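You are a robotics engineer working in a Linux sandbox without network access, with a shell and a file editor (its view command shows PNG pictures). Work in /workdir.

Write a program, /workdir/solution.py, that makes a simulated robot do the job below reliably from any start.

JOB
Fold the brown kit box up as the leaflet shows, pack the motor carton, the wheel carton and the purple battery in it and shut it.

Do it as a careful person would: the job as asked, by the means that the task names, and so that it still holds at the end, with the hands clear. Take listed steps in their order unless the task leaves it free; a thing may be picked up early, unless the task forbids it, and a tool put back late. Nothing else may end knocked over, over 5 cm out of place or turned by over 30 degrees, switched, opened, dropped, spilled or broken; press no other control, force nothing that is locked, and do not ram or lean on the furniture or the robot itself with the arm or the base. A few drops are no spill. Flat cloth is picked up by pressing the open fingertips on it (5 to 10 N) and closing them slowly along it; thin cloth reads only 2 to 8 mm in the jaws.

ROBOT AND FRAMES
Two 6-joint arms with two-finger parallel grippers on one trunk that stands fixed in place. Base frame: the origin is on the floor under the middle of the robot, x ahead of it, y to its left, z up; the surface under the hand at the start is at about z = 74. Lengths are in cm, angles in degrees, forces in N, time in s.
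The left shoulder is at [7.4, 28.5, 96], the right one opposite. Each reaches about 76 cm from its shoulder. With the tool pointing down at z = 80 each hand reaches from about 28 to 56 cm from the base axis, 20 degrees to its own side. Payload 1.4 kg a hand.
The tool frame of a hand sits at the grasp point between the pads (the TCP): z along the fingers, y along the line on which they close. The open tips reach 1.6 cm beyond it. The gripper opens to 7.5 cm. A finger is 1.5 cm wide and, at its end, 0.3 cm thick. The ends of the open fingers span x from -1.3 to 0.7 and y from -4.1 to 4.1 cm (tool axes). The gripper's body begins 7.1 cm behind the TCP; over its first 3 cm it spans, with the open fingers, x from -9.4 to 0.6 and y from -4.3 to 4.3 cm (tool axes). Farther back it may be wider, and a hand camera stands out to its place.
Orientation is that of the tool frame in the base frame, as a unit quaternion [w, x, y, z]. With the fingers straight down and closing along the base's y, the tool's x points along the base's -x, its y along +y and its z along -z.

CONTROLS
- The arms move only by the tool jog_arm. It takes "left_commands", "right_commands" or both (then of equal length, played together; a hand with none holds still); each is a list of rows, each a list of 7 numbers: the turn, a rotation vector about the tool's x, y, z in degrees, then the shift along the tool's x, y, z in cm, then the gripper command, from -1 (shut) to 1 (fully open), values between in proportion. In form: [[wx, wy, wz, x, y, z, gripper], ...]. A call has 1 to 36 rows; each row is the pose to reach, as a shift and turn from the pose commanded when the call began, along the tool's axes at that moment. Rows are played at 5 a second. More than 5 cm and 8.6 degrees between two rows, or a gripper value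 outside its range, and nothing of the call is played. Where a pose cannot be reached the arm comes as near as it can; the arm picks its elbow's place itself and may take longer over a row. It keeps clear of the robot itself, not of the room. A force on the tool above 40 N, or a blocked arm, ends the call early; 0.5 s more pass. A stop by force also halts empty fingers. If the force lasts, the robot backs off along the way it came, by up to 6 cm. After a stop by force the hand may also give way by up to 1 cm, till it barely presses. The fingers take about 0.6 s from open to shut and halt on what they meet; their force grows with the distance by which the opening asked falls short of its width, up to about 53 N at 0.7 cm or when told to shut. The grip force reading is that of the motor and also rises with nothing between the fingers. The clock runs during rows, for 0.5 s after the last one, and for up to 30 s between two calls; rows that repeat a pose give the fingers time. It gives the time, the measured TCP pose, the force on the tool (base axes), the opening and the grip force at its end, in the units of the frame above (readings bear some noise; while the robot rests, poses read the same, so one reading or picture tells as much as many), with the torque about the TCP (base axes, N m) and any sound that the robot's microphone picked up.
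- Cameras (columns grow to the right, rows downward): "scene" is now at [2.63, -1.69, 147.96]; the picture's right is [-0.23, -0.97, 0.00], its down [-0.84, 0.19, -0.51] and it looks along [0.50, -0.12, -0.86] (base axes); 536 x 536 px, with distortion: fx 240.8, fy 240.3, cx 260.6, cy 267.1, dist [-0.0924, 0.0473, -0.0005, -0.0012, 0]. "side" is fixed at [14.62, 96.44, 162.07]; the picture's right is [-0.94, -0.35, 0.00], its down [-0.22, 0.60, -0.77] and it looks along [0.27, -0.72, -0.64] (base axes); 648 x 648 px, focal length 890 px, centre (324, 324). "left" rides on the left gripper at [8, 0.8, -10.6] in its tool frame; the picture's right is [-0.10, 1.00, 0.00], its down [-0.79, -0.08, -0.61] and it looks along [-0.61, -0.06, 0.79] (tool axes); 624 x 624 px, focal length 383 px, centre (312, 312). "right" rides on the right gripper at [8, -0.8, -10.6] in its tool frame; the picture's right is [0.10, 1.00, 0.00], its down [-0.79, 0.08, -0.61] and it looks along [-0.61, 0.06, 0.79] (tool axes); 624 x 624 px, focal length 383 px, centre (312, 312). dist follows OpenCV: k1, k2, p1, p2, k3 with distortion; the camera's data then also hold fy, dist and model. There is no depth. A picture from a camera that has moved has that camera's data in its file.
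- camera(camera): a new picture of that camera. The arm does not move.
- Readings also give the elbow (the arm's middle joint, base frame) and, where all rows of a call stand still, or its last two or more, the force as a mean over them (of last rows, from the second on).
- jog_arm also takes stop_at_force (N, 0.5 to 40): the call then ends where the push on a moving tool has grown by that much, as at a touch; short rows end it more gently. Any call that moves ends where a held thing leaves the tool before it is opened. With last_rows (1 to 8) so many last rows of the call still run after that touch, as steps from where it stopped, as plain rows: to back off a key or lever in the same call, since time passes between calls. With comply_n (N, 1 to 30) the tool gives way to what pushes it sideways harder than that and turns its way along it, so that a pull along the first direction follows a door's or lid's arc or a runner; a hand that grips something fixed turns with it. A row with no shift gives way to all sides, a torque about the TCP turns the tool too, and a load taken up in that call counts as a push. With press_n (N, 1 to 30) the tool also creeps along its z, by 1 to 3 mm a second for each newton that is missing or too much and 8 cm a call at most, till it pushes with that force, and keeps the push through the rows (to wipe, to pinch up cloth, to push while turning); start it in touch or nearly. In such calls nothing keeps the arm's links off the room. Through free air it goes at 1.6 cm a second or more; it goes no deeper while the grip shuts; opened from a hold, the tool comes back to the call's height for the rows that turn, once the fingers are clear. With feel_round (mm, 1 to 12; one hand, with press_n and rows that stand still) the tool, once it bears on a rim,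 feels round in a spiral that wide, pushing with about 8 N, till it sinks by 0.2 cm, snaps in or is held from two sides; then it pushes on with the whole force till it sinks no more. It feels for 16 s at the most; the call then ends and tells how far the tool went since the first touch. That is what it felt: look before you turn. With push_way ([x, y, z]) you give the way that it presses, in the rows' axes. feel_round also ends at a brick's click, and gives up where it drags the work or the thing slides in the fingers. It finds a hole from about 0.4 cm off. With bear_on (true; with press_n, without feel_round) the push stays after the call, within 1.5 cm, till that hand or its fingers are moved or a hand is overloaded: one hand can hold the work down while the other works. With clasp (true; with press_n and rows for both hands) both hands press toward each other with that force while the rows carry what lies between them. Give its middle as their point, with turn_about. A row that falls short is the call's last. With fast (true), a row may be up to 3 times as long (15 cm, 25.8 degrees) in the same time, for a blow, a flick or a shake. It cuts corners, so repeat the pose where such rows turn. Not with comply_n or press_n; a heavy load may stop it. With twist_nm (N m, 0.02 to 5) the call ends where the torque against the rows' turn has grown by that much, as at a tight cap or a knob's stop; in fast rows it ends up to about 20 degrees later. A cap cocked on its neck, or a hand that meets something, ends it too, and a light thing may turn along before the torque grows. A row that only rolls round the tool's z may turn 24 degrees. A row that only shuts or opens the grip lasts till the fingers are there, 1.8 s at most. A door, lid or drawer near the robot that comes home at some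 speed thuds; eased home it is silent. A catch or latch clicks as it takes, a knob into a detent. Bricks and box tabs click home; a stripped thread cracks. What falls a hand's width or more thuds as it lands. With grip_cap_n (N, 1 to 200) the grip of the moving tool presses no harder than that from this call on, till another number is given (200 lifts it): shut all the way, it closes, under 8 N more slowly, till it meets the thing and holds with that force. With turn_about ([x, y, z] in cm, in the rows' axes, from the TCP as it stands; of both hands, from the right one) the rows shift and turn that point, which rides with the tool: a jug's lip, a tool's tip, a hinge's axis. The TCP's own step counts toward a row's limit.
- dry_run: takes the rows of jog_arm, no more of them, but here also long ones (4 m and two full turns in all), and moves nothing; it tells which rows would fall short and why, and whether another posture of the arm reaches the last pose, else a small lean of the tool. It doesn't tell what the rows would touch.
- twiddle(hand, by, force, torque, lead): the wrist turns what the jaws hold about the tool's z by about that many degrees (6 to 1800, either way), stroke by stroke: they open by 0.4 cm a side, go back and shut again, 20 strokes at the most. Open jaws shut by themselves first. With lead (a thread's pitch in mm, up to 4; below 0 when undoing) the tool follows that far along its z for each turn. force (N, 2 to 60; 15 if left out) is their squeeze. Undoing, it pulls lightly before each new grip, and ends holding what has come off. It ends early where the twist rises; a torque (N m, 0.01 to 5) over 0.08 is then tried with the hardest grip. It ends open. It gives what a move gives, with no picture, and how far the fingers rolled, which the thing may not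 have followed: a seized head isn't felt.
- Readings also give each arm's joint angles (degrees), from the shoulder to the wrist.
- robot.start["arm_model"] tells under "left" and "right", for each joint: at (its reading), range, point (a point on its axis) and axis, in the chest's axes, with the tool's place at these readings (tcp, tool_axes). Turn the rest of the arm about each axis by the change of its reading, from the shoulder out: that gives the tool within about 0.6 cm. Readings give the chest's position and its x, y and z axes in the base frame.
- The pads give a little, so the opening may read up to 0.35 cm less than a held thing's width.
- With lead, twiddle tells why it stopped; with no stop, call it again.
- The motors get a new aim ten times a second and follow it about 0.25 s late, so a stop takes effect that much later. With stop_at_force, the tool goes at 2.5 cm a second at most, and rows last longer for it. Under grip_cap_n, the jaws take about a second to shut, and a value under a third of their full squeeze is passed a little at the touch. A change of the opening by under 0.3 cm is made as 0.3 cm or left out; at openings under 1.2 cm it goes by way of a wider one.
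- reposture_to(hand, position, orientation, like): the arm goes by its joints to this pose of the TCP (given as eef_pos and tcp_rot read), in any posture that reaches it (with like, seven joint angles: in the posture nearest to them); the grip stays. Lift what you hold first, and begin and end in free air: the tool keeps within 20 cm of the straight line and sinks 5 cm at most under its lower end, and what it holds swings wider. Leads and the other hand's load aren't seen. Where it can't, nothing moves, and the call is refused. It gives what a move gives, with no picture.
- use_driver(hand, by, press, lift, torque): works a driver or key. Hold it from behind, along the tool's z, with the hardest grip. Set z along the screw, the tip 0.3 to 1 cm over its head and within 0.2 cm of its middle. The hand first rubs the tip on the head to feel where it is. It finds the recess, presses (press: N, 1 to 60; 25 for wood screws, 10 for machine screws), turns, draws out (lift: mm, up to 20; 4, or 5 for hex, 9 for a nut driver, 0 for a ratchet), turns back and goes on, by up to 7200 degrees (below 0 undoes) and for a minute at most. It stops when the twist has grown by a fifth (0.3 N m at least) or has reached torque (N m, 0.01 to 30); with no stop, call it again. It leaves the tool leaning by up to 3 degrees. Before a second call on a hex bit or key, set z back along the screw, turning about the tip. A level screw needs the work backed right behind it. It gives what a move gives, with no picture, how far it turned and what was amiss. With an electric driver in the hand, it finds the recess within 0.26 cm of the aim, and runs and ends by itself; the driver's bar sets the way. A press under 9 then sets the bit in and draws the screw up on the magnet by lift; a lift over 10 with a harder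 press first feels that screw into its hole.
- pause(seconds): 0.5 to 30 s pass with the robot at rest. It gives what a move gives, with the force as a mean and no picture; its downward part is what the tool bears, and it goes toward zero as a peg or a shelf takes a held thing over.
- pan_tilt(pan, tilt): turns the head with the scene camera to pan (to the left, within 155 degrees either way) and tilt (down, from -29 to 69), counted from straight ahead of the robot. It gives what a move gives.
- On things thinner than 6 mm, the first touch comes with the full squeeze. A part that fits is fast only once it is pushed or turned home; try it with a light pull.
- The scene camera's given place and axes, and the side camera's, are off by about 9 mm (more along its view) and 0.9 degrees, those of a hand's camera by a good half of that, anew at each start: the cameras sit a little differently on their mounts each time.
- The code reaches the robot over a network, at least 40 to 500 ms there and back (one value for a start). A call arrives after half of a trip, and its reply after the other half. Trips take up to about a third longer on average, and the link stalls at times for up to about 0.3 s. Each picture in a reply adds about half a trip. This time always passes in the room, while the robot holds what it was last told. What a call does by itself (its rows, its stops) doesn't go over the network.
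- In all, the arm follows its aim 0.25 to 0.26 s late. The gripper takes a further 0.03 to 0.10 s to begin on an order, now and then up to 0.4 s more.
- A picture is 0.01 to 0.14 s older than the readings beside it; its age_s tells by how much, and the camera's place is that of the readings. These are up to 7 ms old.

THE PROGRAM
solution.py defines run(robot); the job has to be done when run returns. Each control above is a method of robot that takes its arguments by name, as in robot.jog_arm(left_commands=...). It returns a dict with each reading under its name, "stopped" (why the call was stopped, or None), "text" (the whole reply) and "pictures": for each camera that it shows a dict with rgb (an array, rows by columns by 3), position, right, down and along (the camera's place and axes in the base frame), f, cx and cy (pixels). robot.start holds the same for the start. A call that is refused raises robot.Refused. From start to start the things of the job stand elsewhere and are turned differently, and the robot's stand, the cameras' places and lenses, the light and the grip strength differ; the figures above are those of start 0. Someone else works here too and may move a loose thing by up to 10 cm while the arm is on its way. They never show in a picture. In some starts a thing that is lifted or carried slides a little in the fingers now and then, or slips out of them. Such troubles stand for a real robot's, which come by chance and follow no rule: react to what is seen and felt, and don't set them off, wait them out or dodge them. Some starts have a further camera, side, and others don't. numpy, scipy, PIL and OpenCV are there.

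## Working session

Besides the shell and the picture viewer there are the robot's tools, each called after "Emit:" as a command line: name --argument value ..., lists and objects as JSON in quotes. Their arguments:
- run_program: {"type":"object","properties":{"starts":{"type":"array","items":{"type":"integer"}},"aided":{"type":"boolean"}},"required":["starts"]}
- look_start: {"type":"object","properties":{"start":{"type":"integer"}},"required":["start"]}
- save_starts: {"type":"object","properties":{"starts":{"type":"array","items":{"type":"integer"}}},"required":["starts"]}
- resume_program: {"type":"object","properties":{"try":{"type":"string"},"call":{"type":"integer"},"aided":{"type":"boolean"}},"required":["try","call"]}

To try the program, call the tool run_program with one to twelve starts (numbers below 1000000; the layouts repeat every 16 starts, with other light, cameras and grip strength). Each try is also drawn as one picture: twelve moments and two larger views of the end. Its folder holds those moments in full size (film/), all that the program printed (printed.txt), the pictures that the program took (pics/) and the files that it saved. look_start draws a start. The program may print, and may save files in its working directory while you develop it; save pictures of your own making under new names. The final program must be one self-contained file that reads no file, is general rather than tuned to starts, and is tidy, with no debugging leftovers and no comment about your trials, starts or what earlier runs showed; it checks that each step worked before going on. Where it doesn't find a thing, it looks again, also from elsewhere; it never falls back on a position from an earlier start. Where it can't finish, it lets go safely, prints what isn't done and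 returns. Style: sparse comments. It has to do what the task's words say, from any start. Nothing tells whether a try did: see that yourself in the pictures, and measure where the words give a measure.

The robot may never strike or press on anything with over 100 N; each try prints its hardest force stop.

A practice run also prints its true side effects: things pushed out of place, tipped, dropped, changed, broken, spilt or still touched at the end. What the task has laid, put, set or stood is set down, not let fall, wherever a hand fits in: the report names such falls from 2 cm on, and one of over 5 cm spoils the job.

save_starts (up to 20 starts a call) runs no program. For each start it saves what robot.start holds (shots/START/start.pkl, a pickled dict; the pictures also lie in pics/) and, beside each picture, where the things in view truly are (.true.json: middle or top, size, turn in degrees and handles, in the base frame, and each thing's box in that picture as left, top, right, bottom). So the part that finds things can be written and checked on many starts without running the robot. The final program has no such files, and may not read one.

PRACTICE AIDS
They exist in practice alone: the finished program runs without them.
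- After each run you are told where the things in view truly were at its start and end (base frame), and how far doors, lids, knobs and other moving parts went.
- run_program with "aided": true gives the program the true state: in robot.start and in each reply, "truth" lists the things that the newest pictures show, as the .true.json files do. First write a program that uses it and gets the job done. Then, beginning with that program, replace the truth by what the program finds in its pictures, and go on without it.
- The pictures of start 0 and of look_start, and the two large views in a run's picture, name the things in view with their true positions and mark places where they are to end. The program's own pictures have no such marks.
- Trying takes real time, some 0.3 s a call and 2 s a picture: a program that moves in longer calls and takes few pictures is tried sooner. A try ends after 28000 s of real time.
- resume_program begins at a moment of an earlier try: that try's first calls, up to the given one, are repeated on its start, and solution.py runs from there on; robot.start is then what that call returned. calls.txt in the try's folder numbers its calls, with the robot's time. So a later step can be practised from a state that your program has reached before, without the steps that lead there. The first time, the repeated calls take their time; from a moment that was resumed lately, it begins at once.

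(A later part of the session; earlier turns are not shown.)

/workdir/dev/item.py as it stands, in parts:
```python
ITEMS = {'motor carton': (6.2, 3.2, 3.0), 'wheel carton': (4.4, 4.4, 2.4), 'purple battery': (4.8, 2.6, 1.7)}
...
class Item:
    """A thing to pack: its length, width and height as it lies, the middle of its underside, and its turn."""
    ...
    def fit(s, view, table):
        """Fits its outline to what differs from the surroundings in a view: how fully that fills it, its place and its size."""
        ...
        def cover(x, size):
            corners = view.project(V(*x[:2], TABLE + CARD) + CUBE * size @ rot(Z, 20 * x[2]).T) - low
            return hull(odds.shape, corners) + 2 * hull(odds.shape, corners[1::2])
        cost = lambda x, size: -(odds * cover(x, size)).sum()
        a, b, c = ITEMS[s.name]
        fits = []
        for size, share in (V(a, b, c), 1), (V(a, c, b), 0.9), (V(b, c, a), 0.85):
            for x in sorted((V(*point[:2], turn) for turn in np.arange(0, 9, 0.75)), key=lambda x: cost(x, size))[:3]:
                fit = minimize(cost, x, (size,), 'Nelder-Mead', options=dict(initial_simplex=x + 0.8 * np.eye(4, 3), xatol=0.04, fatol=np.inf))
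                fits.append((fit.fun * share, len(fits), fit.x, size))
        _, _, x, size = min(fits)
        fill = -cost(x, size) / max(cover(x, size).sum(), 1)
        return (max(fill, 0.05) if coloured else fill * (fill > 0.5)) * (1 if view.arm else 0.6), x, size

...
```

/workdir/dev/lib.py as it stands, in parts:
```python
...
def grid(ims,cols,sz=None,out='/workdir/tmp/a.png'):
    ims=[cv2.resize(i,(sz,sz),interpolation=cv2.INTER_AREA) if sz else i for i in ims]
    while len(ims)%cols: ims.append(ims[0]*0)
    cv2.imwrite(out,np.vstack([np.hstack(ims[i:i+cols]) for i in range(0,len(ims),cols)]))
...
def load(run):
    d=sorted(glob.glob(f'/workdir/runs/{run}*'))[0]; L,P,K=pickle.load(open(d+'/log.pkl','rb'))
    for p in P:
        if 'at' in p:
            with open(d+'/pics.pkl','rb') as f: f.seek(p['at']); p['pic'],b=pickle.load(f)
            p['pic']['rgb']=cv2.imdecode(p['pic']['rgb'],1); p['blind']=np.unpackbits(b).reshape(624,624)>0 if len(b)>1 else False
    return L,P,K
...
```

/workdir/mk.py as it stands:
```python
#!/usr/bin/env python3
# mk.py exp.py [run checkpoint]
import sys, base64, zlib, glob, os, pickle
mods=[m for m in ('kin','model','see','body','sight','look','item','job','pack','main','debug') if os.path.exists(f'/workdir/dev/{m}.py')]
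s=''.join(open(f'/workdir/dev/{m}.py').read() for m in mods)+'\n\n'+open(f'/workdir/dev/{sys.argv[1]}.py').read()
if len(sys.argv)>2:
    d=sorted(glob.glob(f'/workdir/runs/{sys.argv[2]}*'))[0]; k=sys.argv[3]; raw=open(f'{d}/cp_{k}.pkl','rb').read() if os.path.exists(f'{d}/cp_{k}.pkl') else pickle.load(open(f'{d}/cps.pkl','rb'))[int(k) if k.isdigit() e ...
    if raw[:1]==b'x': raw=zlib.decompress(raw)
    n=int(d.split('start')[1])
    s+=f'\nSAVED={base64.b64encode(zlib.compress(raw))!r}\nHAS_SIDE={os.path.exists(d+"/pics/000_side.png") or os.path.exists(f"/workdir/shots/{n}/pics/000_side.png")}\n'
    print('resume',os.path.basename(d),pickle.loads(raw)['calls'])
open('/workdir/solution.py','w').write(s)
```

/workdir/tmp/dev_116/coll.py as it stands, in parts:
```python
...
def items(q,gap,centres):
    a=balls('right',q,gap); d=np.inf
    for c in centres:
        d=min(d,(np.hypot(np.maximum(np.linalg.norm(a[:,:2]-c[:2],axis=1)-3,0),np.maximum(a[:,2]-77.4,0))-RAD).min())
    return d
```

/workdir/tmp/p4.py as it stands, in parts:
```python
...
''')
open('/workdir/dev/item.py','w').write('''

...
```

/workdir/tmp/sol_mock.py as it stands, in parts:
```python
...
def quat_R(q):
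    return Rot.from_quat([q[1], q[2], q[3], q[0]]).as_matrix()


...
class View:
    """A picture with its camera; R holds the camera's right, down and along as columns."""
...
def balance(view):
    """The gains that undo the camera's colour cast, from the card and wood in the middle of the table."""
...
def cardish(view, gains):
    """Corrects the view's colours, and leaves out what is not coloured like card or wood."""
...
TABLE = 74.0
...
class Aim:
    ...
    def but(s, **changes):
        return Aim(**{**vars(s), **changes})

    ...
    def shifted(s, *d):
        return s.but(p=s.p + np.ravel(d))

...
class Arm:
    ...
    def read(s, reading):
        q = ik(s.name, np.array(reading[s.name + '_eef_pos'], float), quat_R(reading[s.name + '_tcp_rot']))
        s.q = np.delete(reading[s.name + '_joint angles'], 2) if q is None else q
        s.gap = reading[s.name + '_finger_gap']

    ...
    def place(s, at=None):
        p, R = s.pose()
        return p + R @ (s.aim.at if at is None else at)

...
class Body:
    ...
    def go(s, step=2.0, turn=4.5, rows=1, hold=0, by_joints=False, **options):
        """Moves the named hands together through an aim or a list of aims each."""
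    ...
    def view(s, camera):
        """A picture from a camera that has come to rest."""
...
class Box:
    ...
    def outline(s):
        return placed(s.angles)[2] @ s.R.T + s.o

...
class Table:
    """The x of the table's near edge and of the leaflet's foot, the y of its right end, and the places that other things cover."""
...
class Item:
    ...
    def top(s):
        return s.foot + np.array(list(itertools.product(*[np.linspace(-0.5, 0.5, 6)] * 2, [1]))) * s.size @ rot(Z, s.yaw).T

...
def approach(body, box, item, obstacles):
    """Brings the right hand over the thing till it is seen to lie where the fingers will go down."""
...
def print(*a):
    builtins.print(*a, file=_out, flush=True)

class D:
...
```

```bash
cd /workdir && ls runs | tail -4; head -50 runs/142_start45/out.txt | cut -c1-220; cat runs/142_start45/printed.txt | head
```

```text
138_start46
138_start47
139_start45
142_start45
## 381 pack motor carton
     sight motor carton 0.98 [ 24.2 -20.3] 27  err [ 0.  -0.4] 1 z [74.4, 77.4] t 0
[385 1001s] gripped 6.2: box -0.1 -0.1 0.1 y0 t0 | BW 32 LID 6 FLAP 73 LBE 90 LLW 95 RLW 95 | r -15.2,-29.9,1.4 e -0.2,0.0,-0.3 F 0,-0,2 g 3.0/32
[385 1001s] set: box -0.1 -0.1 0.1 y0 t0 | BW 32 LID 6 FLAP 73 LBE 90 LLW 95 RLW 95 | r -15.2,-29.9,1.4 e -0.2,0.0,-0.3 F 0,-0,2 g 3.0/32
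pack motor carton: the motor carton is not in the fingers
[394 1010s] look q 1.64 at [39.4  9.6 -0.4] moved [-0.  0. -0.] BW 33 LID 4 FLAP 78 LBE 88 LLW 95 RBE 87 RLW 94
## 394 pack motor carton
     sight motor carton 0.94 [ 24.1 -18.8] 96  err [-0.2  1. ] 10 z [74.4, 80.6] t 90
     sight motor carton 0.95 [ 24.  -18.7] 113  err [-0.3  1.1] 27 z [74.4, 80.6] t 90
[400 1030s] gripped 3.2: box -0.1 -0.1 0.1 y0 t0 | BW 32 LID 6 FLAP 73 LBE 90 LLW 95 RLW 95 | r -15.5,-28.4,1.4 e -0.3,0.1,-0.2 F 1,-1,4 g 3.2/26
[403 1040s] set: box -0.1 -0.1 0.1 y0 t0 | BW 32 FLAP 73 LBE 90 LLW 95 RBE 91 | r 3.2,0.5,1.4 e -0.6,-0.3,-0.0 F 1,1,-3 g 3.1/31
[411 1049s] look q 1.58 at [39.4  9.6 -0.5] moved [-0.  -0.1 -0.1] BW 33 LID 5 FLAP 78 LBE 87 LLW 95 RBE 88 RLW 94
     sight motor carton 0.99 [42.9  6.9] 90  err [ 0.2 -1.5] 7 z [74.3, 80.5] t 90
## 411 pack wheel carton
     sight wheel carton 0.95 [ 27.1 -27.3] 28  err [ 0.2 -0.4] 1 z [74.4, 76.8] t 0
     sight wheel carton 0.96 [ 27.  -26.9] 29  err [ 0.1 -0. ] 2 z [74.4, 76.8] t 0
[417 1071s] gripped 4.4: box -0.1 -0.1 0.1 y1 t0 | BW 32 LID 6 FLAP 73 LBE 90 LLW 95 RBE 91 RLW 95 | r -12.3,-36.6,1.5 e -0.2,-0.0,-0.2 F -0,0,2 g 4.5/26
[420 1084s] set: box -0.1 -0.1 0.1 y1 t0 | BW 32 FLAP 73 LBE 90 LLW 95 RBE 91 | r -3.8,3.1,2.1 e -0.4,-0.1,0.6 F 1,1,-5 g 4.5/31
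[428 1093s] look q 1.62 at [39.4  9.5 -0.5] moved [ 0. -0. -0.] BW 32 LID 6 FLAP 78 LBE 88 LLW 95 RBE 89 RLW 94
     sight motor carton 0.99 [42.9  7. ] 91  err [ 0.2 -1.4] 5 z [74.3, 80.5] t 90
     sight wheel carton 0.98 [35.7 12.5] 87  err [0.2 0.2] -2 z [74.3, 76.7] t 0
## 428 pack purple battery
     sight purple battery 0.80 [ 30.1 -33.9] 23  err [ 0.1 -0.2] 1 z [74.4, 76.1] t 0
[432 1111s] gripped 4.8: box -0.1 -0.0 0.1 y1 t0 | BW 32 LID 6 FLAP 73 LBE 90 LLW 95 RBE 91 RLW 95 | r -9.2,-43.5,1.1 e -0.2,0.0,-0.3 F -1,1,4 g 4.8/26
[436 1125s] set: box -0.1 -0.0 0.1 y1 t0 | BW 32 FLAP 73 LBE 90 LLW 95 RBE 91 | r -3.9,-3.2,1.5 e -0.5,-0.4,0.0 F 1,1,-4 g 4.8/26
[444 1134s] look q 1.60 at [39.4  9.6 -0.4] moved [0.  0.1 0.1] BW 32 LID 5 FLAP 79(TRUE 73) LBE 87 LLW 95 RBE 87 RLW 94
     sight motor carton 0.99 [42.9  6.9] 91  err [ 0.2 -1.5] 2 z [74.3, 80.5] t 90
     sight wheel carton 0.99 [35.7 12.4] 88  err [0.2 0.1] -1 z [74.3, 76.7] t 0
     sight purple battery 0.84 [35.6  6.5] 1  err [0.2 0.3] 2 z [74.3, 76.0] t 0
## 444 shut lid
[449 1160s] up: box -0.1 -0.1 0.1 y0 t0 | BW 90 LID 31 FLAP 73 LBE 90 LLW 95 RBE 91 RLW 95 | l -1.0,5.2,11.1 e -1.0,-0.7,0.2 F 2,-2,-3 g 0.0/37 | r 1.0,-8.8,4.2 e 0.0,0.1,0.0 F -0,0,1 g 2.1/0
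[450 1162s] down: box -0.1 -0.1 0.1 y0 t0 | BW 90 LID 60 FLAP 73 LBE 90 LLW 95 RLW 95 | l -0.9,2.7,8.8 e -0.9,-0.7,-0.0 F 2,-3,-5 g 0.0/37 | r 1.1,-8.8,4.2 e 0.1,0.1,-0.0 F -0,0,2 g 2.0/0
[451 1164s] lean 35 4: box 0.1 -0.3 0.1 y0 t0 | BW 90 LID 61 FLAP 75 LBE 90 LLW 95 RLW 95 | l -0.7,2.4,8.7 e -0.7,-0.5,0.5 F 3,-6,-9 g 0.0/37 | r 1.2,-9.2,3.7 e 0.2,-0.3,-0.5 F -1,0,2 g 2.0/0
[452 1166s] lean 27 7: box 0.2 -0.4 0.1 y0 t0 | BW 90 LID 69 FLAP 93 LBE 90 LLW 95 RLW 95 | l -0.5,1.8,7.9 e -0.5,-0.7,0.4 F 2,-5,-11 g 0.0/37 | r 0.8,-9.7,3.4 e -0.2,-0.8,-0.8 F -1,1,2 g 2.0/0
[453 1168s] lean 19 10: box 0.2 -0.4 0.1 y0 t0 | BW 90 LID 78 FLAP 105 LBE 90 LLW 95 RLW 95 | l -0.5,1.6,6.9 e -0.5,-0.8,0.0 F 1,-3,-11 g 0.0/37 | r 0.6,-9.5,3.7 e -0.4,-0.6,-0.5 F -0,1,1 g 1.7/0
[454 1169s] lean 19 11: box 0.2 -0.4 0.1 y0 t0 | BW 90 LID 78 FLAP 105 LBE 90 LLW 95 RLW 95 | l -0.4,1.6,7.0 e -0.4,-0.8,0.2 F 1,-0,-13 g 0.0/38 | r 0.6,-9.5,3.7 e -0.4,-0.6,-0.5 F -0,1,1 g 1.7/0
[455 1171s] lean 16 13: box 0.2 -0.4 0.1 y0 t0 | BW 88 LID 80 FLAP 103 LBE 90 LLW 95 RBE 91 | l -0.5,1.7,7.0 e -0.5,-0.6,0.3 F 3,1,-18 g 0.0/37 | r 0.7,-9.4,3.9 e -0.3,-0.5,-0.3 F 0,1,-0 g 1.7/0
shut lid: the lid jammed
[466 1190s] look q 1.81 at [39.6  9.6 -0. ] moved [0.2 0.  0.4] BW 47 LID 43 FLAP 78 LBE 86 LLW 95 RBE 86 RLW 97
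     sight motor carton 0.97 [42.6 10. ] 96  err [-0.4  1.4] 6 z [74.3, 80.5] t 90
     sight wheel carton 0.97 [35.6 12.6] 3  err [-0.2 -0.1] 3 z [74.3, 76.7] t 0
     sight purple battery 0.59 [35.8  5.7] 138  err [-0.  -0.7] -43 z [74.3, 76.0] t 0
## 466 shut lid
[471 1218s] up: box -0.0 0.2 0.1 y0 t0 | BW 75 LID 55 FLAP 73 LBE 90 LLW 95 RBE 90 RLW 95 | l -0.3,5.3,11.3 e -0.3,-0.5,-0.1 F -0,-0,-1 g 0.0/41 | r 1.1,-8.5,4.3 e 0.1,0.4,0.1 F -1,-1,2 g 2.1/0
[472 1221s] down: box -0.0 0.2 0.1 y0 t0 | BW 84 LID 70 FLAP 73 LBE 89 LLW 93 RLW 95 | l -1.0,2.3,8.8 e -1.0,-1.0,-0.0 F 1,-2,-4 g 0.0/42 | r 1.1,-8.6,4.1 e 0.1,0.3,-0.1 F -1,-1,3 g 2.1/0
[473 1222s] lean 35 4: box 0.1 0.1 0.1 y0 t0 | BW 86 LID 70 FLAP 73 LBE 89 LLW 93 RLW 95 | l -0.8,2.1,8.6 e -0.8,-0.8,0.5 F 3,-5,-9 g 0.0/42 | r 1.3,-9.0,3.7 e 0.3,-0.1,-0.5 F -1,-1,4 g 2.1/0
[474 1224s] lean 27 7: box 0.1 0.2 0.1 y0 t0 | BW 86 LID 80 FLAP 96 LBE 89 LLW 93 RLW 95 | l -0.7,1.6,7.3 e -0.7,-1.0,-0.1 F -0,-1,-5 g 0.0/42 | r 0.8,-9.1,3.8 e -0.2,-0.2,-0.4 F -1,0,1 g 1.8/0
[475 1226s] lean 19 10: box 0.1 0.2 0.1 y0 t0 | BW 86 LID 82 FLAP 97 LBE 89 LLW 93 RLW 95 | l -0.7,1.5,7.1 e -0.7,-0.9,0.1 F 1,-3,-13 g 0.0/42 | r 0.8,-9.0,4.0 e -0.2,-0.1,-0.2 F -0,0,1 g 1.8/0
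[476 1227s] lean 19 11: box 0.1 0.2 0.1 y0 t0 | BW 86 LID 82 FLAP 97 LBE 89 LLW 93 RLW 95 | l -0.6,1.5,7.1 e -0.6,-0.9,0.3 F 2,-1,-15 g 0.0/42 | r 0.8,-9.0,4.0 e -0.2,-0.1,-0.2 F -0,0,1 g 1.8/0
[477 1229s] lean 16 13: box 0.1 0.2 0.1 y0 t0 | BW 86 LID 82 FLAP 96 LBE 89 LLW 93 RLW 95 | l -0.6,1.5,7.2 e -0.6,-0.8,0.4 F 3,-0,-20 g 0.0/41 | r 0.8,-9.0,4.1 e -0.2,-0.1,-0.1 F -0,1,1 g 1.8/0
```

```bash
cd /workdir && ls runs/142_start45/pics | grep png | head -30; python3 - <<'EOF'
exec(open('/workdir/dev/lib.py').read())
L,P,K=load('142_start45')
print([(p['call'],p['cam']) for p in P[:18]])
ims=[p['pic']['rgb'][...,::-1] for p in P if p['cam']=='right'][:6]
grid(ims,3,500)
EOF
```

```text
432_right.png
434_right.png
440_left.png
441_right.png
442_scene.png
444_left.png
445_right.png
447_right.png
449_right.png
457_left.png
458_right.png
459_scene.png
461_left.png
462_right.png
464_right.png
466_right.png
474_left.png
475_right.png
476_scene.png
478_left.png
479_right.png
481_right.png
490_left.png
491_right.png
492_scene.png
494_left.png
495_right.png
512_left.png
513_right.png
514_scene.png
[(383, 'right'), (389, 'left'), (390, 'right'), (391, 'scene'), (393, 'left'), (394, 'right'), (396, 'right'), (398, 'right'), (406, 'left'), (407, 'right'), (408, 'scene'), (410, 'left'), (411, 'right'), (413, 'right'), (415, 'right'), (423, 'left'), (424, 'right'), (425, 'scene')]
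```

View /workdir/tmp/a.png

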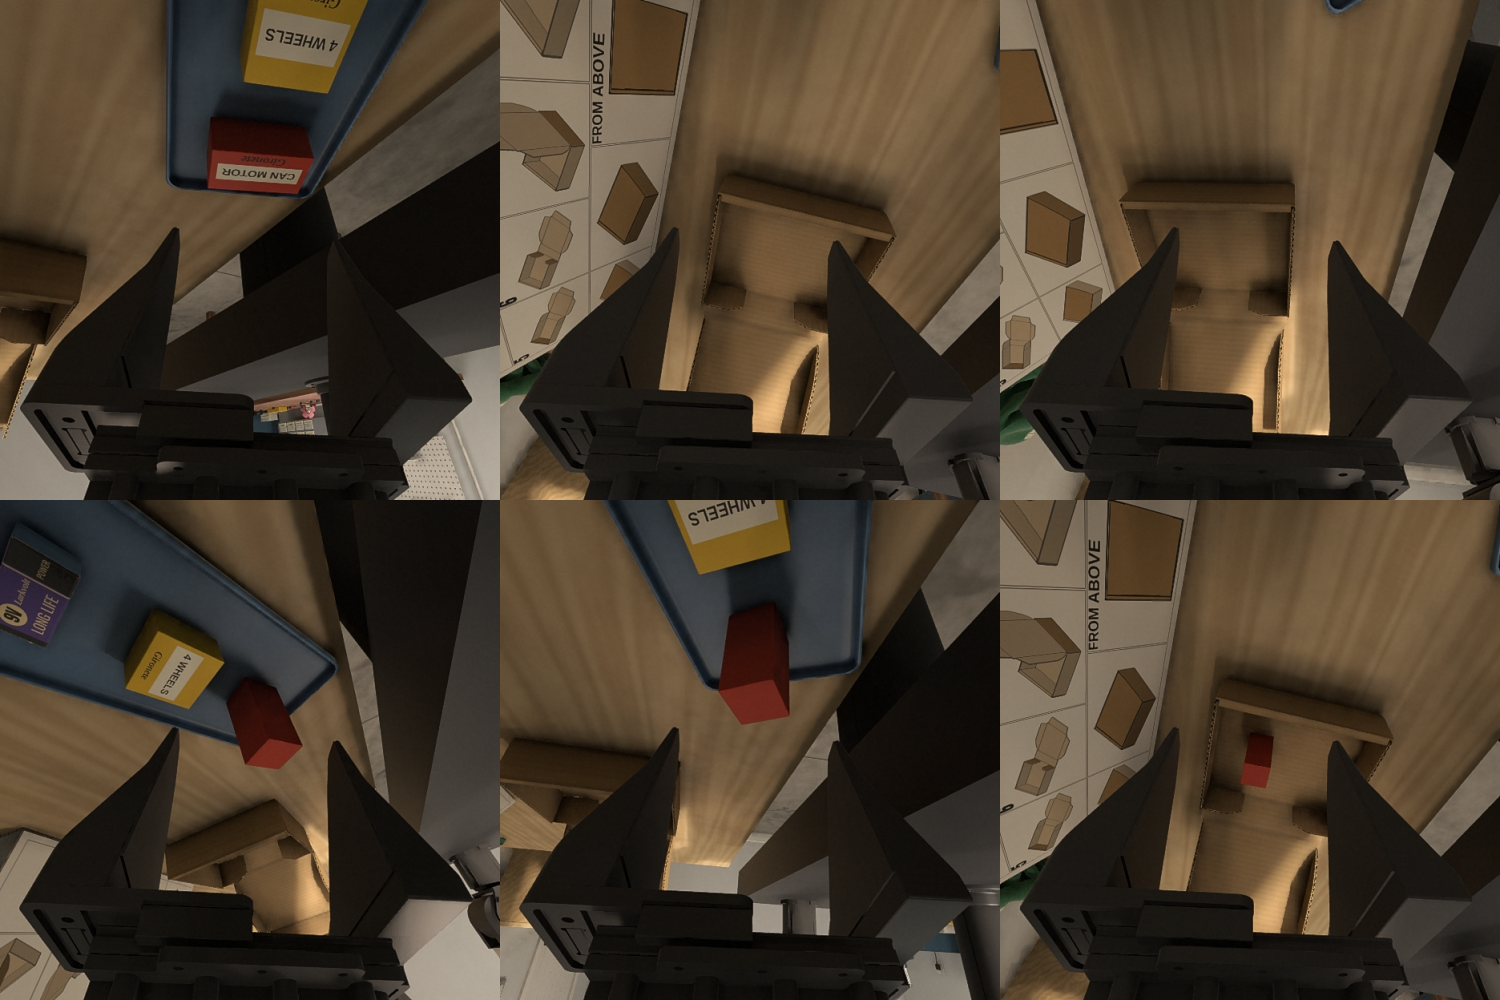

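```bash
cd /workdir && grep -H "gripped 6.2" runs/*/out.txt | sed 's/: box.*| r/ r/' | cut -c1-150; cat > dev/e66.py <<'EOF'
P.update(aided=1)
def exp(body, box):
    item=D.items[0]; arm=body.arm['right']; walls=box.outline()
    others = np.vstack([o.top() for o in D.items[1:]])
    obstacles = np.vstack([walls[walls[:, 2] > TABLE + 1.2], others])
    grip, width = approach(body, box, item, obstacles)
    print(grip.R, grip.p, width, item.foot, item.yaw)
    def show(tag):
        body.view('right'); t=D.T['motor carton']; print(tag, arm.gap, arm.place(), t['centre'], t['yaw'], t['tilt'], t['foot_top_z'])
    body.go(right=[grip.shifted(4 * Z)], step=1.2, hold=1); show('over')
    body.go(right=[grip], step=1.2, hold=1); show('down')
    for g in (7.0,6.5,6.1,5.7,5.2,0):
        body.go(right=grip.but(gap=g), hold=3, grip_cap_n=30); show(g)
EOF
./mk.py e66 142_start45 381
```

```text
runs/138_start41/out.txt:[409 1024s] gripped 6.2 r -2.1,-20.0,1.2 e -0.0,-0.1,-0.3 F -0,0,-1 g 6.2/29
runs/138_start45/out.txt:[388 1007s] gripped 6.2 r -14.6,-29.7,2.8 e 0.1,0.2,1.4 F 1,3,-21 g 3.0/32
runs/142_start45/out.txt:[385 1001s] gripped 6.2 r -15.2,-29.9,1.4 e -0.2,0.0,-0.3 F 0,-0,2 g 3.0/32
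resume 142_start45 381
```

Emit:
resume_program --try "138_start45" --call 381 --aided true

```text
start 45: the program ran to its end; ended at 1009 s after 18 calls; force stops 0; side effects: kit motor is still touched; picture: runs/143_start45/film.png
truly, at the start (base frame, cm): brown kit box middle [31.2, 11.1, 74.1], turned 12.0 degrees; motor carton middle [24.3, -20.2, 75.9], turned 25.0 degrees; brown kit box inside top [31.2, 11.3, 74.3], turned 12.0 degrees; wheel carton middle [27.2, -27.1, 75.6], turned 25.0 degrees; purple battery middle [30.2, -34.0, 75.2], turned 20.0 degrees; brown kit box front wall middle [33.5, 0.3, 74.1], turned to -0.0 degrees (shut 90.0, open 0.0); brown kit box left front ear middle [22.3, -2.2, 74.1], turned to -0.0 degrees (shut 90.0, open 0.0); brown kit box left side middle [19.9, 8.8, 74.1], turned to 0.0 degrees (shut 90.0, open 0.0); brown kit box wall top middle [34.1, -2.4, 74.1], turned to -0.0 degrees (shut 90.0, open 0.0); blue parts tray middle [27.2, -27.1, 74.6], turned 23.0 degrees; brown kit box inner wall middle [34.6, -5.0, 74.1], turned to 0.0 degrees (shut 90.0, open 0.0); brown kit box right front ear middle [44.9, 2.5, 74.1], turned to -0.0 degrees (shut 90.0, open 0.0); brown kit box back wall middle [29.0, 22.0, 74.1], turned to -0.0 degrees (shut 90.0, open 0.0); brown kit box left back ear middle [17.7, 19.5, 74.1], turned to 0.0 degrees (shut 90.0, open 0.0); brown kit box right side middle [42.6, 13.5, 74.1], turned to 0.0 degrees (shut 90.0, open 0.0); brown kit box right back ear middle [40.3, 24.3, 74.1], turned to 0.0 degrees (shut 90.0, open 0.0)
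truly, at the end (base frame, cm): brown kit box middle [39.4, 9.2, 74.1], turned -1.0 degrees; motor carton middle [24.0, -20.3, 75.9], turned 24.0 degrees; brown kit box inside top [39.4, 9.4, 74.3], turned -1.0 degrees; wheel carton middle [27.2, -27.1, 75.6], turned 25.0 degrees; purple battery middle [30.2, -34.0, 75.2], turned 20.0 degrees; blue parts tray middle [27.2, -27.1, 74.6], turned 23.0 degrees; brown kit box lid flap middle [40.0, 33.9, 88.7], turned to 72.9 degrees (shut 90.0, open 0.0); brown kit box left lid wing middle [31.3, 27.6, 83.4], turned to 95.4 degrees (shut 90.0, open 0.0); brown kit box lid middle [39.9, 28.3, 81.8], turned to 6.3 degrees (shut 90.0, open 0.0); brown kit box right lid wing middle [48.4, 27.2, 83.4], turned to 95.2 degrees (shut 90.0, open 0.0); brown kit box left front ear middle [32.9, 1.0, 76.6], turned to 89.6 degrees (shut 90.0, open 0.0); brown kit box left back ear middle [33.1, 17.7, 76.6], turned to 90.0 degrees (shut 90.0, open 0.0); brown kit box front wall middle [39.2, 0.5, 76.6], turned to 89.4 degrees (shut 90.0, open 0.0); brown kit box back wall middle [39.6, 19.9, 75.4], turned to 32.2 degrees (shut 90.0, open 0.0); brown kit box wall top middle [39.2, 0.8, 79.0], turned to 82.6 degrees (shut 90.0, open 0.0); brown kit box inner wall middle [39.2, 1.2, 76.7], turned to 96.5 degrees (shut 90.0, open 0.0)
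truly, parts that move: brown kit box front wall turns from 90 (shut) to 0 (open) degrees: -0 at the start, -0 to 89.4 on the way, 89.4 at the end; brown kit box left front ear turns from 90 (shut) to 0 (open) degrees: -0 at the start, -0 to 89.6 on the way, 89.6 at the end; brown kit box left side turns from 90 (shut) to 0 (open) degrees: 0 at the start, 0 to 89 on the way, 89 at the end; brown kit box wall top turns from 90 (shut) to 0 (open) degrees: -0 at the start, -0 to 82.6 on the way, 82.6 at the end; brown kit box inner wall turns from 90 (shut) to 0 (open) degrees: 0 at the start, 0 to 96.5 on the way, 96.5 at the end; brown kit box right front ear turns from 90 (shut) to 0 (open) degrees: -0 at the start, -0 to -0 on the way, -0 at the end; brown kit box back wall turns from 90 (shut) to 0 (open) degrees: -0 at the start, -0 to 32.2 on the way, 32.2 at the end; brown kit box left back ear turns from 90 (shut) to 0 (open) degrees: 0 at the start, 0 to 90 on the way, 90 at the end
```

```bash
cd /workdir && cat runs/143_start45/out.txt | cut -c1-200; python3 - <<'EOF'
exec(open('/workdir/dev/lib.py').read())
L,P,K=load('143_start45')
ims=[p['pic']['rgb'][...,::-1][150:500,140:490] for p in P if p['cam']=='right'][1:9]
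grid(ims,4,380)
EOF
```

```text
     sight motor carton 0.98 [ 24.4 -20.2] 26  err [ 0.2 -0.3] 0 z [74.4, 77.4] t 0
[[ 0.38 -0.9  -0.21]
 [-0.79 -0.44  0.44]
 [-0.48  0.   -0.87]] [ 24.43 -20.24  75.45] 6.2 [ 24.43 -20.24  74.3 ] 25.975861270903337
over 7.45 [ 24.03 -20.38  79.2 ] [24.3, -20.2, 75.9] 25.0 0 [74.4, 77.4]
down 7.45 [ 24.05 -20.35  75.24] [24.2, -20.2, 75.9] 25.0 0 [74.4, 77.4]
7.0 6.95 [ 24.02 -20.36  75.16] [24.2, -20.2, 75.9] 25.0 0 [74.4, 77.4]
6.5 6.46 [ 24.07 -20.38  75.13] [24.1, -20.3, 75.9] 25.0 0 [74.4, 77.4]
6.1 6.19 [ 24.07 -20.32  75.12] [24.0, -20.3, 75.9] 24.0 0 [74.4, 77.4]
5.7 6.14 [ 24.07 -20.31  75.12] [24.0, -20.3, 75.9] 24.0 0 [74.4, 77.4]
5.2 6.14 [ 24.07 -20.31  75.12] [24.0, -20.3, 75.9] 24.0 0 [74.4, 77.4]
0 6.14 [ 24.05 -20.3   75.12] [24.0, -20.3, 75.9] 24.0 0 [74.4, 77.4]
peak MB 120 cpu 2
```

View /workdir/tmp/a.png

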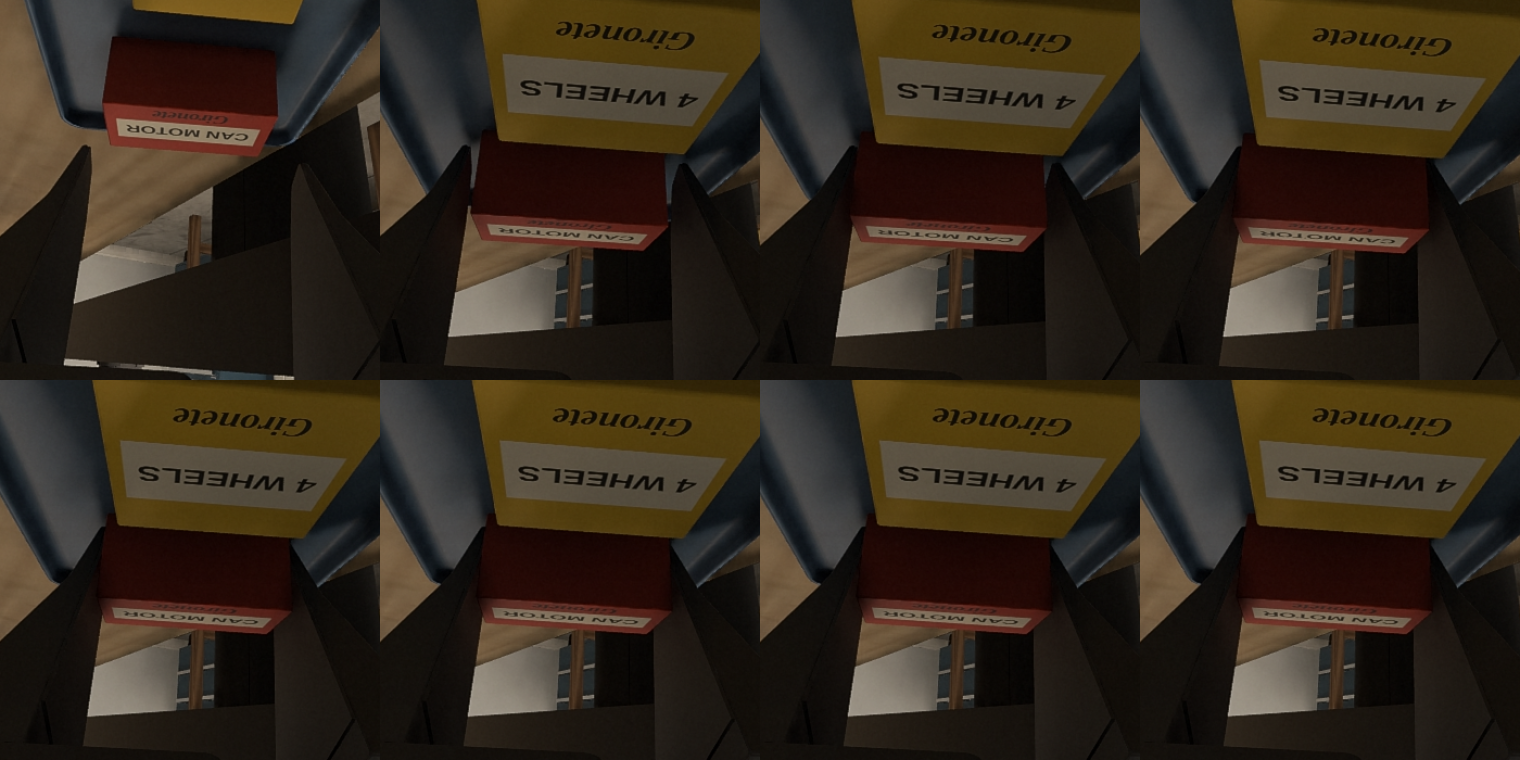

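```bash
cd /workdir && python3 - <<'EOF'
exec(open('/workdir/dev/lib.py').read())
for run,rng in (('142_start45',range(382,387)),('138_start45',range(386,389)),('138_start41',range(407,410))):
    L,P,K=pickle.load(open(f'/workdir/runs/{run}/log.pkl','rb'))
    for c,ctl,r in L:
        if c in rng and 'right_tcp_rot' in r:
            R=quat_R(r['right_tcp_rot']); print(run,c,r['right_eef_pos'],'side',round(math.degrees(math.asin(R[2,1]))),'tilt',round(math.degrees(math.asin(-R[2,0]))),r['right_finger_gap'],r['right_force'])
EOF
grep -H "gripped" runs/1[234]*/out.txt | sed 's/: box.*| r/ r/' | cut -c1-150 | awk '{print $4,$NF}' | sort | uniq -c | head -60
```

```text
142_start45 382 [26.24, -20.98, 84.72] side 9 tilt 22 7.45 [3.7, 1.9, -0.2]
142_start45 384 [24.09, -20.92, 76.77] side 11 tilt 23 7.44 [-0.8, -1.8, 5.4]
142_start45 385 [24.51, -20.76, 76.46] side 10 tilt 23 3.0 [-2.0, -0.8, 3.8]
142_start45 386 [26.01, -22.04, 80.98] side 11 tilt 23 4.5 [-0.5, 1.6, -1.5]
138_start45 386 [25.53, -20.44, 78.31] side -1 tilt 23 7.46 [0.8, 0.3, 4.0]
138_start45 387 [25.11, -20.59, 78.06] side 0 tilt 23 3.06 [-0.2, -0.1, 0.0]
138_start45 388 [24.96, -20.65, 77.73] side 1 tilt 23 2.96 [-3.2, -2.3, 26.7]
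138_start41 408 [36.93, -11.44, 76.21] side 3 tilt 23 7.5 [0.1, -0.2, 2.8]
138_start41 409 [36.97, -11.42, 76.15] side 3 tilt 23 6.18 [-1.2, -1.0, 3.5]
      1 2.6 0.0/0
      5 2.6 2.5/26
      3 2.6 2.5/27
      2 2.6 2.5/28
      3 2.6 2.5/31
      1 2.6 2.5/32
      1 3.2 3.0/26
      2 3.2 3.1/28
      1 3.2 3.1/31
      4 3.2 3.2/26
      5 3.2 3.2/27
      2 3.2 3.2/28
      1 3.2 3.2/29
      2 3.2 3.2/31
      1 3.2 3.7/28
      1 4.4 4.3/25
      4 4.4 4.3/26
      4 4.4 4.3/27
      3 4.4 4.3/28
      3 4.4 4.3/29
      4 4.4 4.3/30
      1 4.4 4.5/26
      1 4.8 0.0/9
      1 4.8 4.4/28
      2 4.8 4.8/26
      2 4.8 4.8/27
      1 4.8 4.8/30
      2 6.2 3.0/32
      1 6.2 6.2/29
```

```bash
cd /workdir && cat > tmp/t9.py <<'EOF'
exec(open('/workdir/dev/lib.py').read())
src=open('/workdir/dev/item.py').read()
src=src.replace("fits.append((fit.fun * share, len(fits), fit.x, size))","fits.append((fit.fun * share, len(fits), fit.x, size)); REC.append((size[2],fit.fun,(odds*(cover(fit.x,size)>0)).sum(),fit.x,(odds>0.9).sum()))")
exec(src)
tb=Table.__new__(Table); tb.edge=22; tb.end=-50
for run in sys.argv[1:]:
  L,P,K=load(run)
  for k in K:
    if k['kind']=='box' and not k['step'].startswith('pack'): continue
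    for name in ([k['kind']] if k['kind']!='box' else [k['step'][5:]]):
      t=k['truth'].get(name)
      if not t: continue
      for i in k['pics']:
        v=View(P[i]['pic']); v.p,v.R=P[i]['pose']; v=cardish(v,balance(v) if 0 else P[i].get('gains',np.ones(3))); v.blind=np.array(P[i]['blind']); v.free*=~v.blind; v.arm=P[i]['cam']!='scene'
        it=Item(name); REC=[]; fill,x,size=it.fit(v,tb)
        if fill<0.3: continue
        best={}
        for h,f,sil,x,n in REC:
            if h not in best or f<best[h][0]: best[h]=(f,sil)
        hs=list(ITEMS[name]); 
        print(run[4:],k['call'],k['kind'][:3],P[i]['cam'][0],name[:5],'H%.1f'%(t['foot_top_z'][1]-t['foot_top_z'][0]),'fill %.2f'%fill,'w %.2f'%(best[hs[0]][0]/best[hs[2]][0]),'sil %.2f'%(best[hs[0]][1]/max(best[hs[2]][1],1)))
EOF
(OMP_NUM_THREADS=1 python3 tmp/t9.py 142_start45 138_start36 138_start39 138_start40 > tmp/t9a.txt 2>&1 & OMP_NUM_THREADS=1 python3 tmp/t9.py 138_start45 138_start41 138_start46 138_start47 > tmp/t9b.txt 2>&1; wait); cat tmp/t9a.txt tmp/t9b.txt | grep H6; echo; cat tmp/t9a.txt tmp/t9b.txt | grep -v H6 | sort -k12 -n -r | head -30;  cat tmp/t9a.txt tmp/t9b.txt | wc -l
```

```text
start45 394 box l motor H6.2 fill 1.00 w 0.89 sil 1.13
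start45 394 box s motor H6.2 fill 0.49 w 0.71 sil 0.90
start45 394 box l motor H6.2 fill 0.96 w 0.34 sil 0.75
start45 396 mot r motor H6.2 fill 0.94 w 0.94 sil 1.44
start45 398 mot r motor H6.2 fill 0.95 w 0.88 sil 1.31
start45 411 box l motor H6.2 fill 0.99 w 0.81 sil 1.13
start45 411 box r motor H6.2 fill 0.96 w 0.75 sil 1.01
start45 411 box s motor H6.2 fill 0.53 w 0.77 sil 1.17
start45 411 box l motor H6.2 fill 0.97 w 0.81 sil 1.13
start45 411 box r motor H6.2 fill 0.75 w 0.67 sil 0.98
start45 398 box l motor H6.2 fill 0.94 w 0.44 sil 0.86
start45 398 box s motor H6.2 fill 0.48 w 0.73 sil 0.93
start45 398 box l motor H6.2 fill 0.98 w 0.29 sil 0.64
start45 400 mot r motor H6.2 fill 0.97 w 0.20 sil 0.51
start45 402 mot r motor H6.2 fill 0.97 w 0.85 sil 1.23
start45 417 box l motor H6.2 fill 0.98 w 0.81 sil 1.12
start45 417 box r motor H6.2 fill 0.97 w 0.75 sil 1.01
start45 417 box s motor H6.2 fill 0.54 w 0.77 sil 1.17
start45 417 box l motor H6.2 fill 0.99 w 0.81 sil 1.14
start45 417 box r motor H6.2 fill 0.74 w 0.68 sil 0.99

start46 463 box s purpl H1.7 fill 0.31 w 0.76 sil 1.46
start39 421 box r purpl H1.7 fill 0.59 w 0.74 sil 1.29
start45 448 box l purpl H1.7 fill 0.65 w 0.76 sil 1.23
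start45 444 box s purpl H1.7 fill 0.32 w 0.69 sil 1.20
start45 448 box s purpl H1.7 fill 0.33 w 0.62 sil 1.09
start39 421 box r purpl H1.7 fill 0.50 w 0.70 sil 1.09
start39 421 box l purpl H1.7 fill 0.55 w 0.71 sil 1.05
start47 443 box r wheel H2.4 fill 0.90 w 0.78 sil 1.04
start46 448 box s wheel H2.4 fill 0.52 w 0.73 sil 1.04
start47 412 mot r motor H3.0 fill 0.93 w 0.70 sil 1.03
start45 444 box l purpl H1.7 fill 0.74 w 0.67 sil 1.03
start40 518 box s wheel H2.4 fill 0.53 w 0.74 sil 1.02
start45 428 box s wheel H2.4 fill 0.54 w 0.73 sil 1.01
start41 439 box r wheel H2.4 fill 0.81 w 0.76 sil 1.01
start39 386 box l motor H3.0 fill 0.99 w 0.75 sil 1.01
start47 430 whe r wheel H2.4 fill 0.98 w 0.73 sil 0.99
start47 425 box l motor H3.0 fill 0.96 w 0.74 sil 0.99
start46 420 mot r motor H3.0 fill 0.93 w 0.68 sil 0.99
start39 386 box r motor H3.0 fill 0.99 w 0.73 sil 0.99
start47 443 box r wheel H2.4 fill 0.95 w 0.75 sil 0.98
start46 448 box r wheel H2.4 fill 0.97 w 0.75 sil 0.98
start46 433 box r motor H3.0 fill 0.98 w 0.72 sil 0.98
start45 428 box r wheel H2.4 fill 0.92 w 0.76 sil 0.98
start40 503 box r motor H3.0 fill 0.98 w 0.73 sil 0.98
start39 404 box l wheel H2.4 fill 0.92 w 0.75 sil 0.98
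start47 461 box l purpl H1.7 fill 0.62 w 0.77 sil 0.97
start47 443 box s wheel H2.4 fill 0.54 w 0.72 sil 0.97
start47 443 box l wheel H2.4 fill 0.96 w 0.72 sil 0.97
start47 425 box r motor H3.0 fill 0.98 w 0.72 sil 0.97
start45 428 box r wheel H2.4 fill 0.97 w 0.76 sil 0.97
158
```

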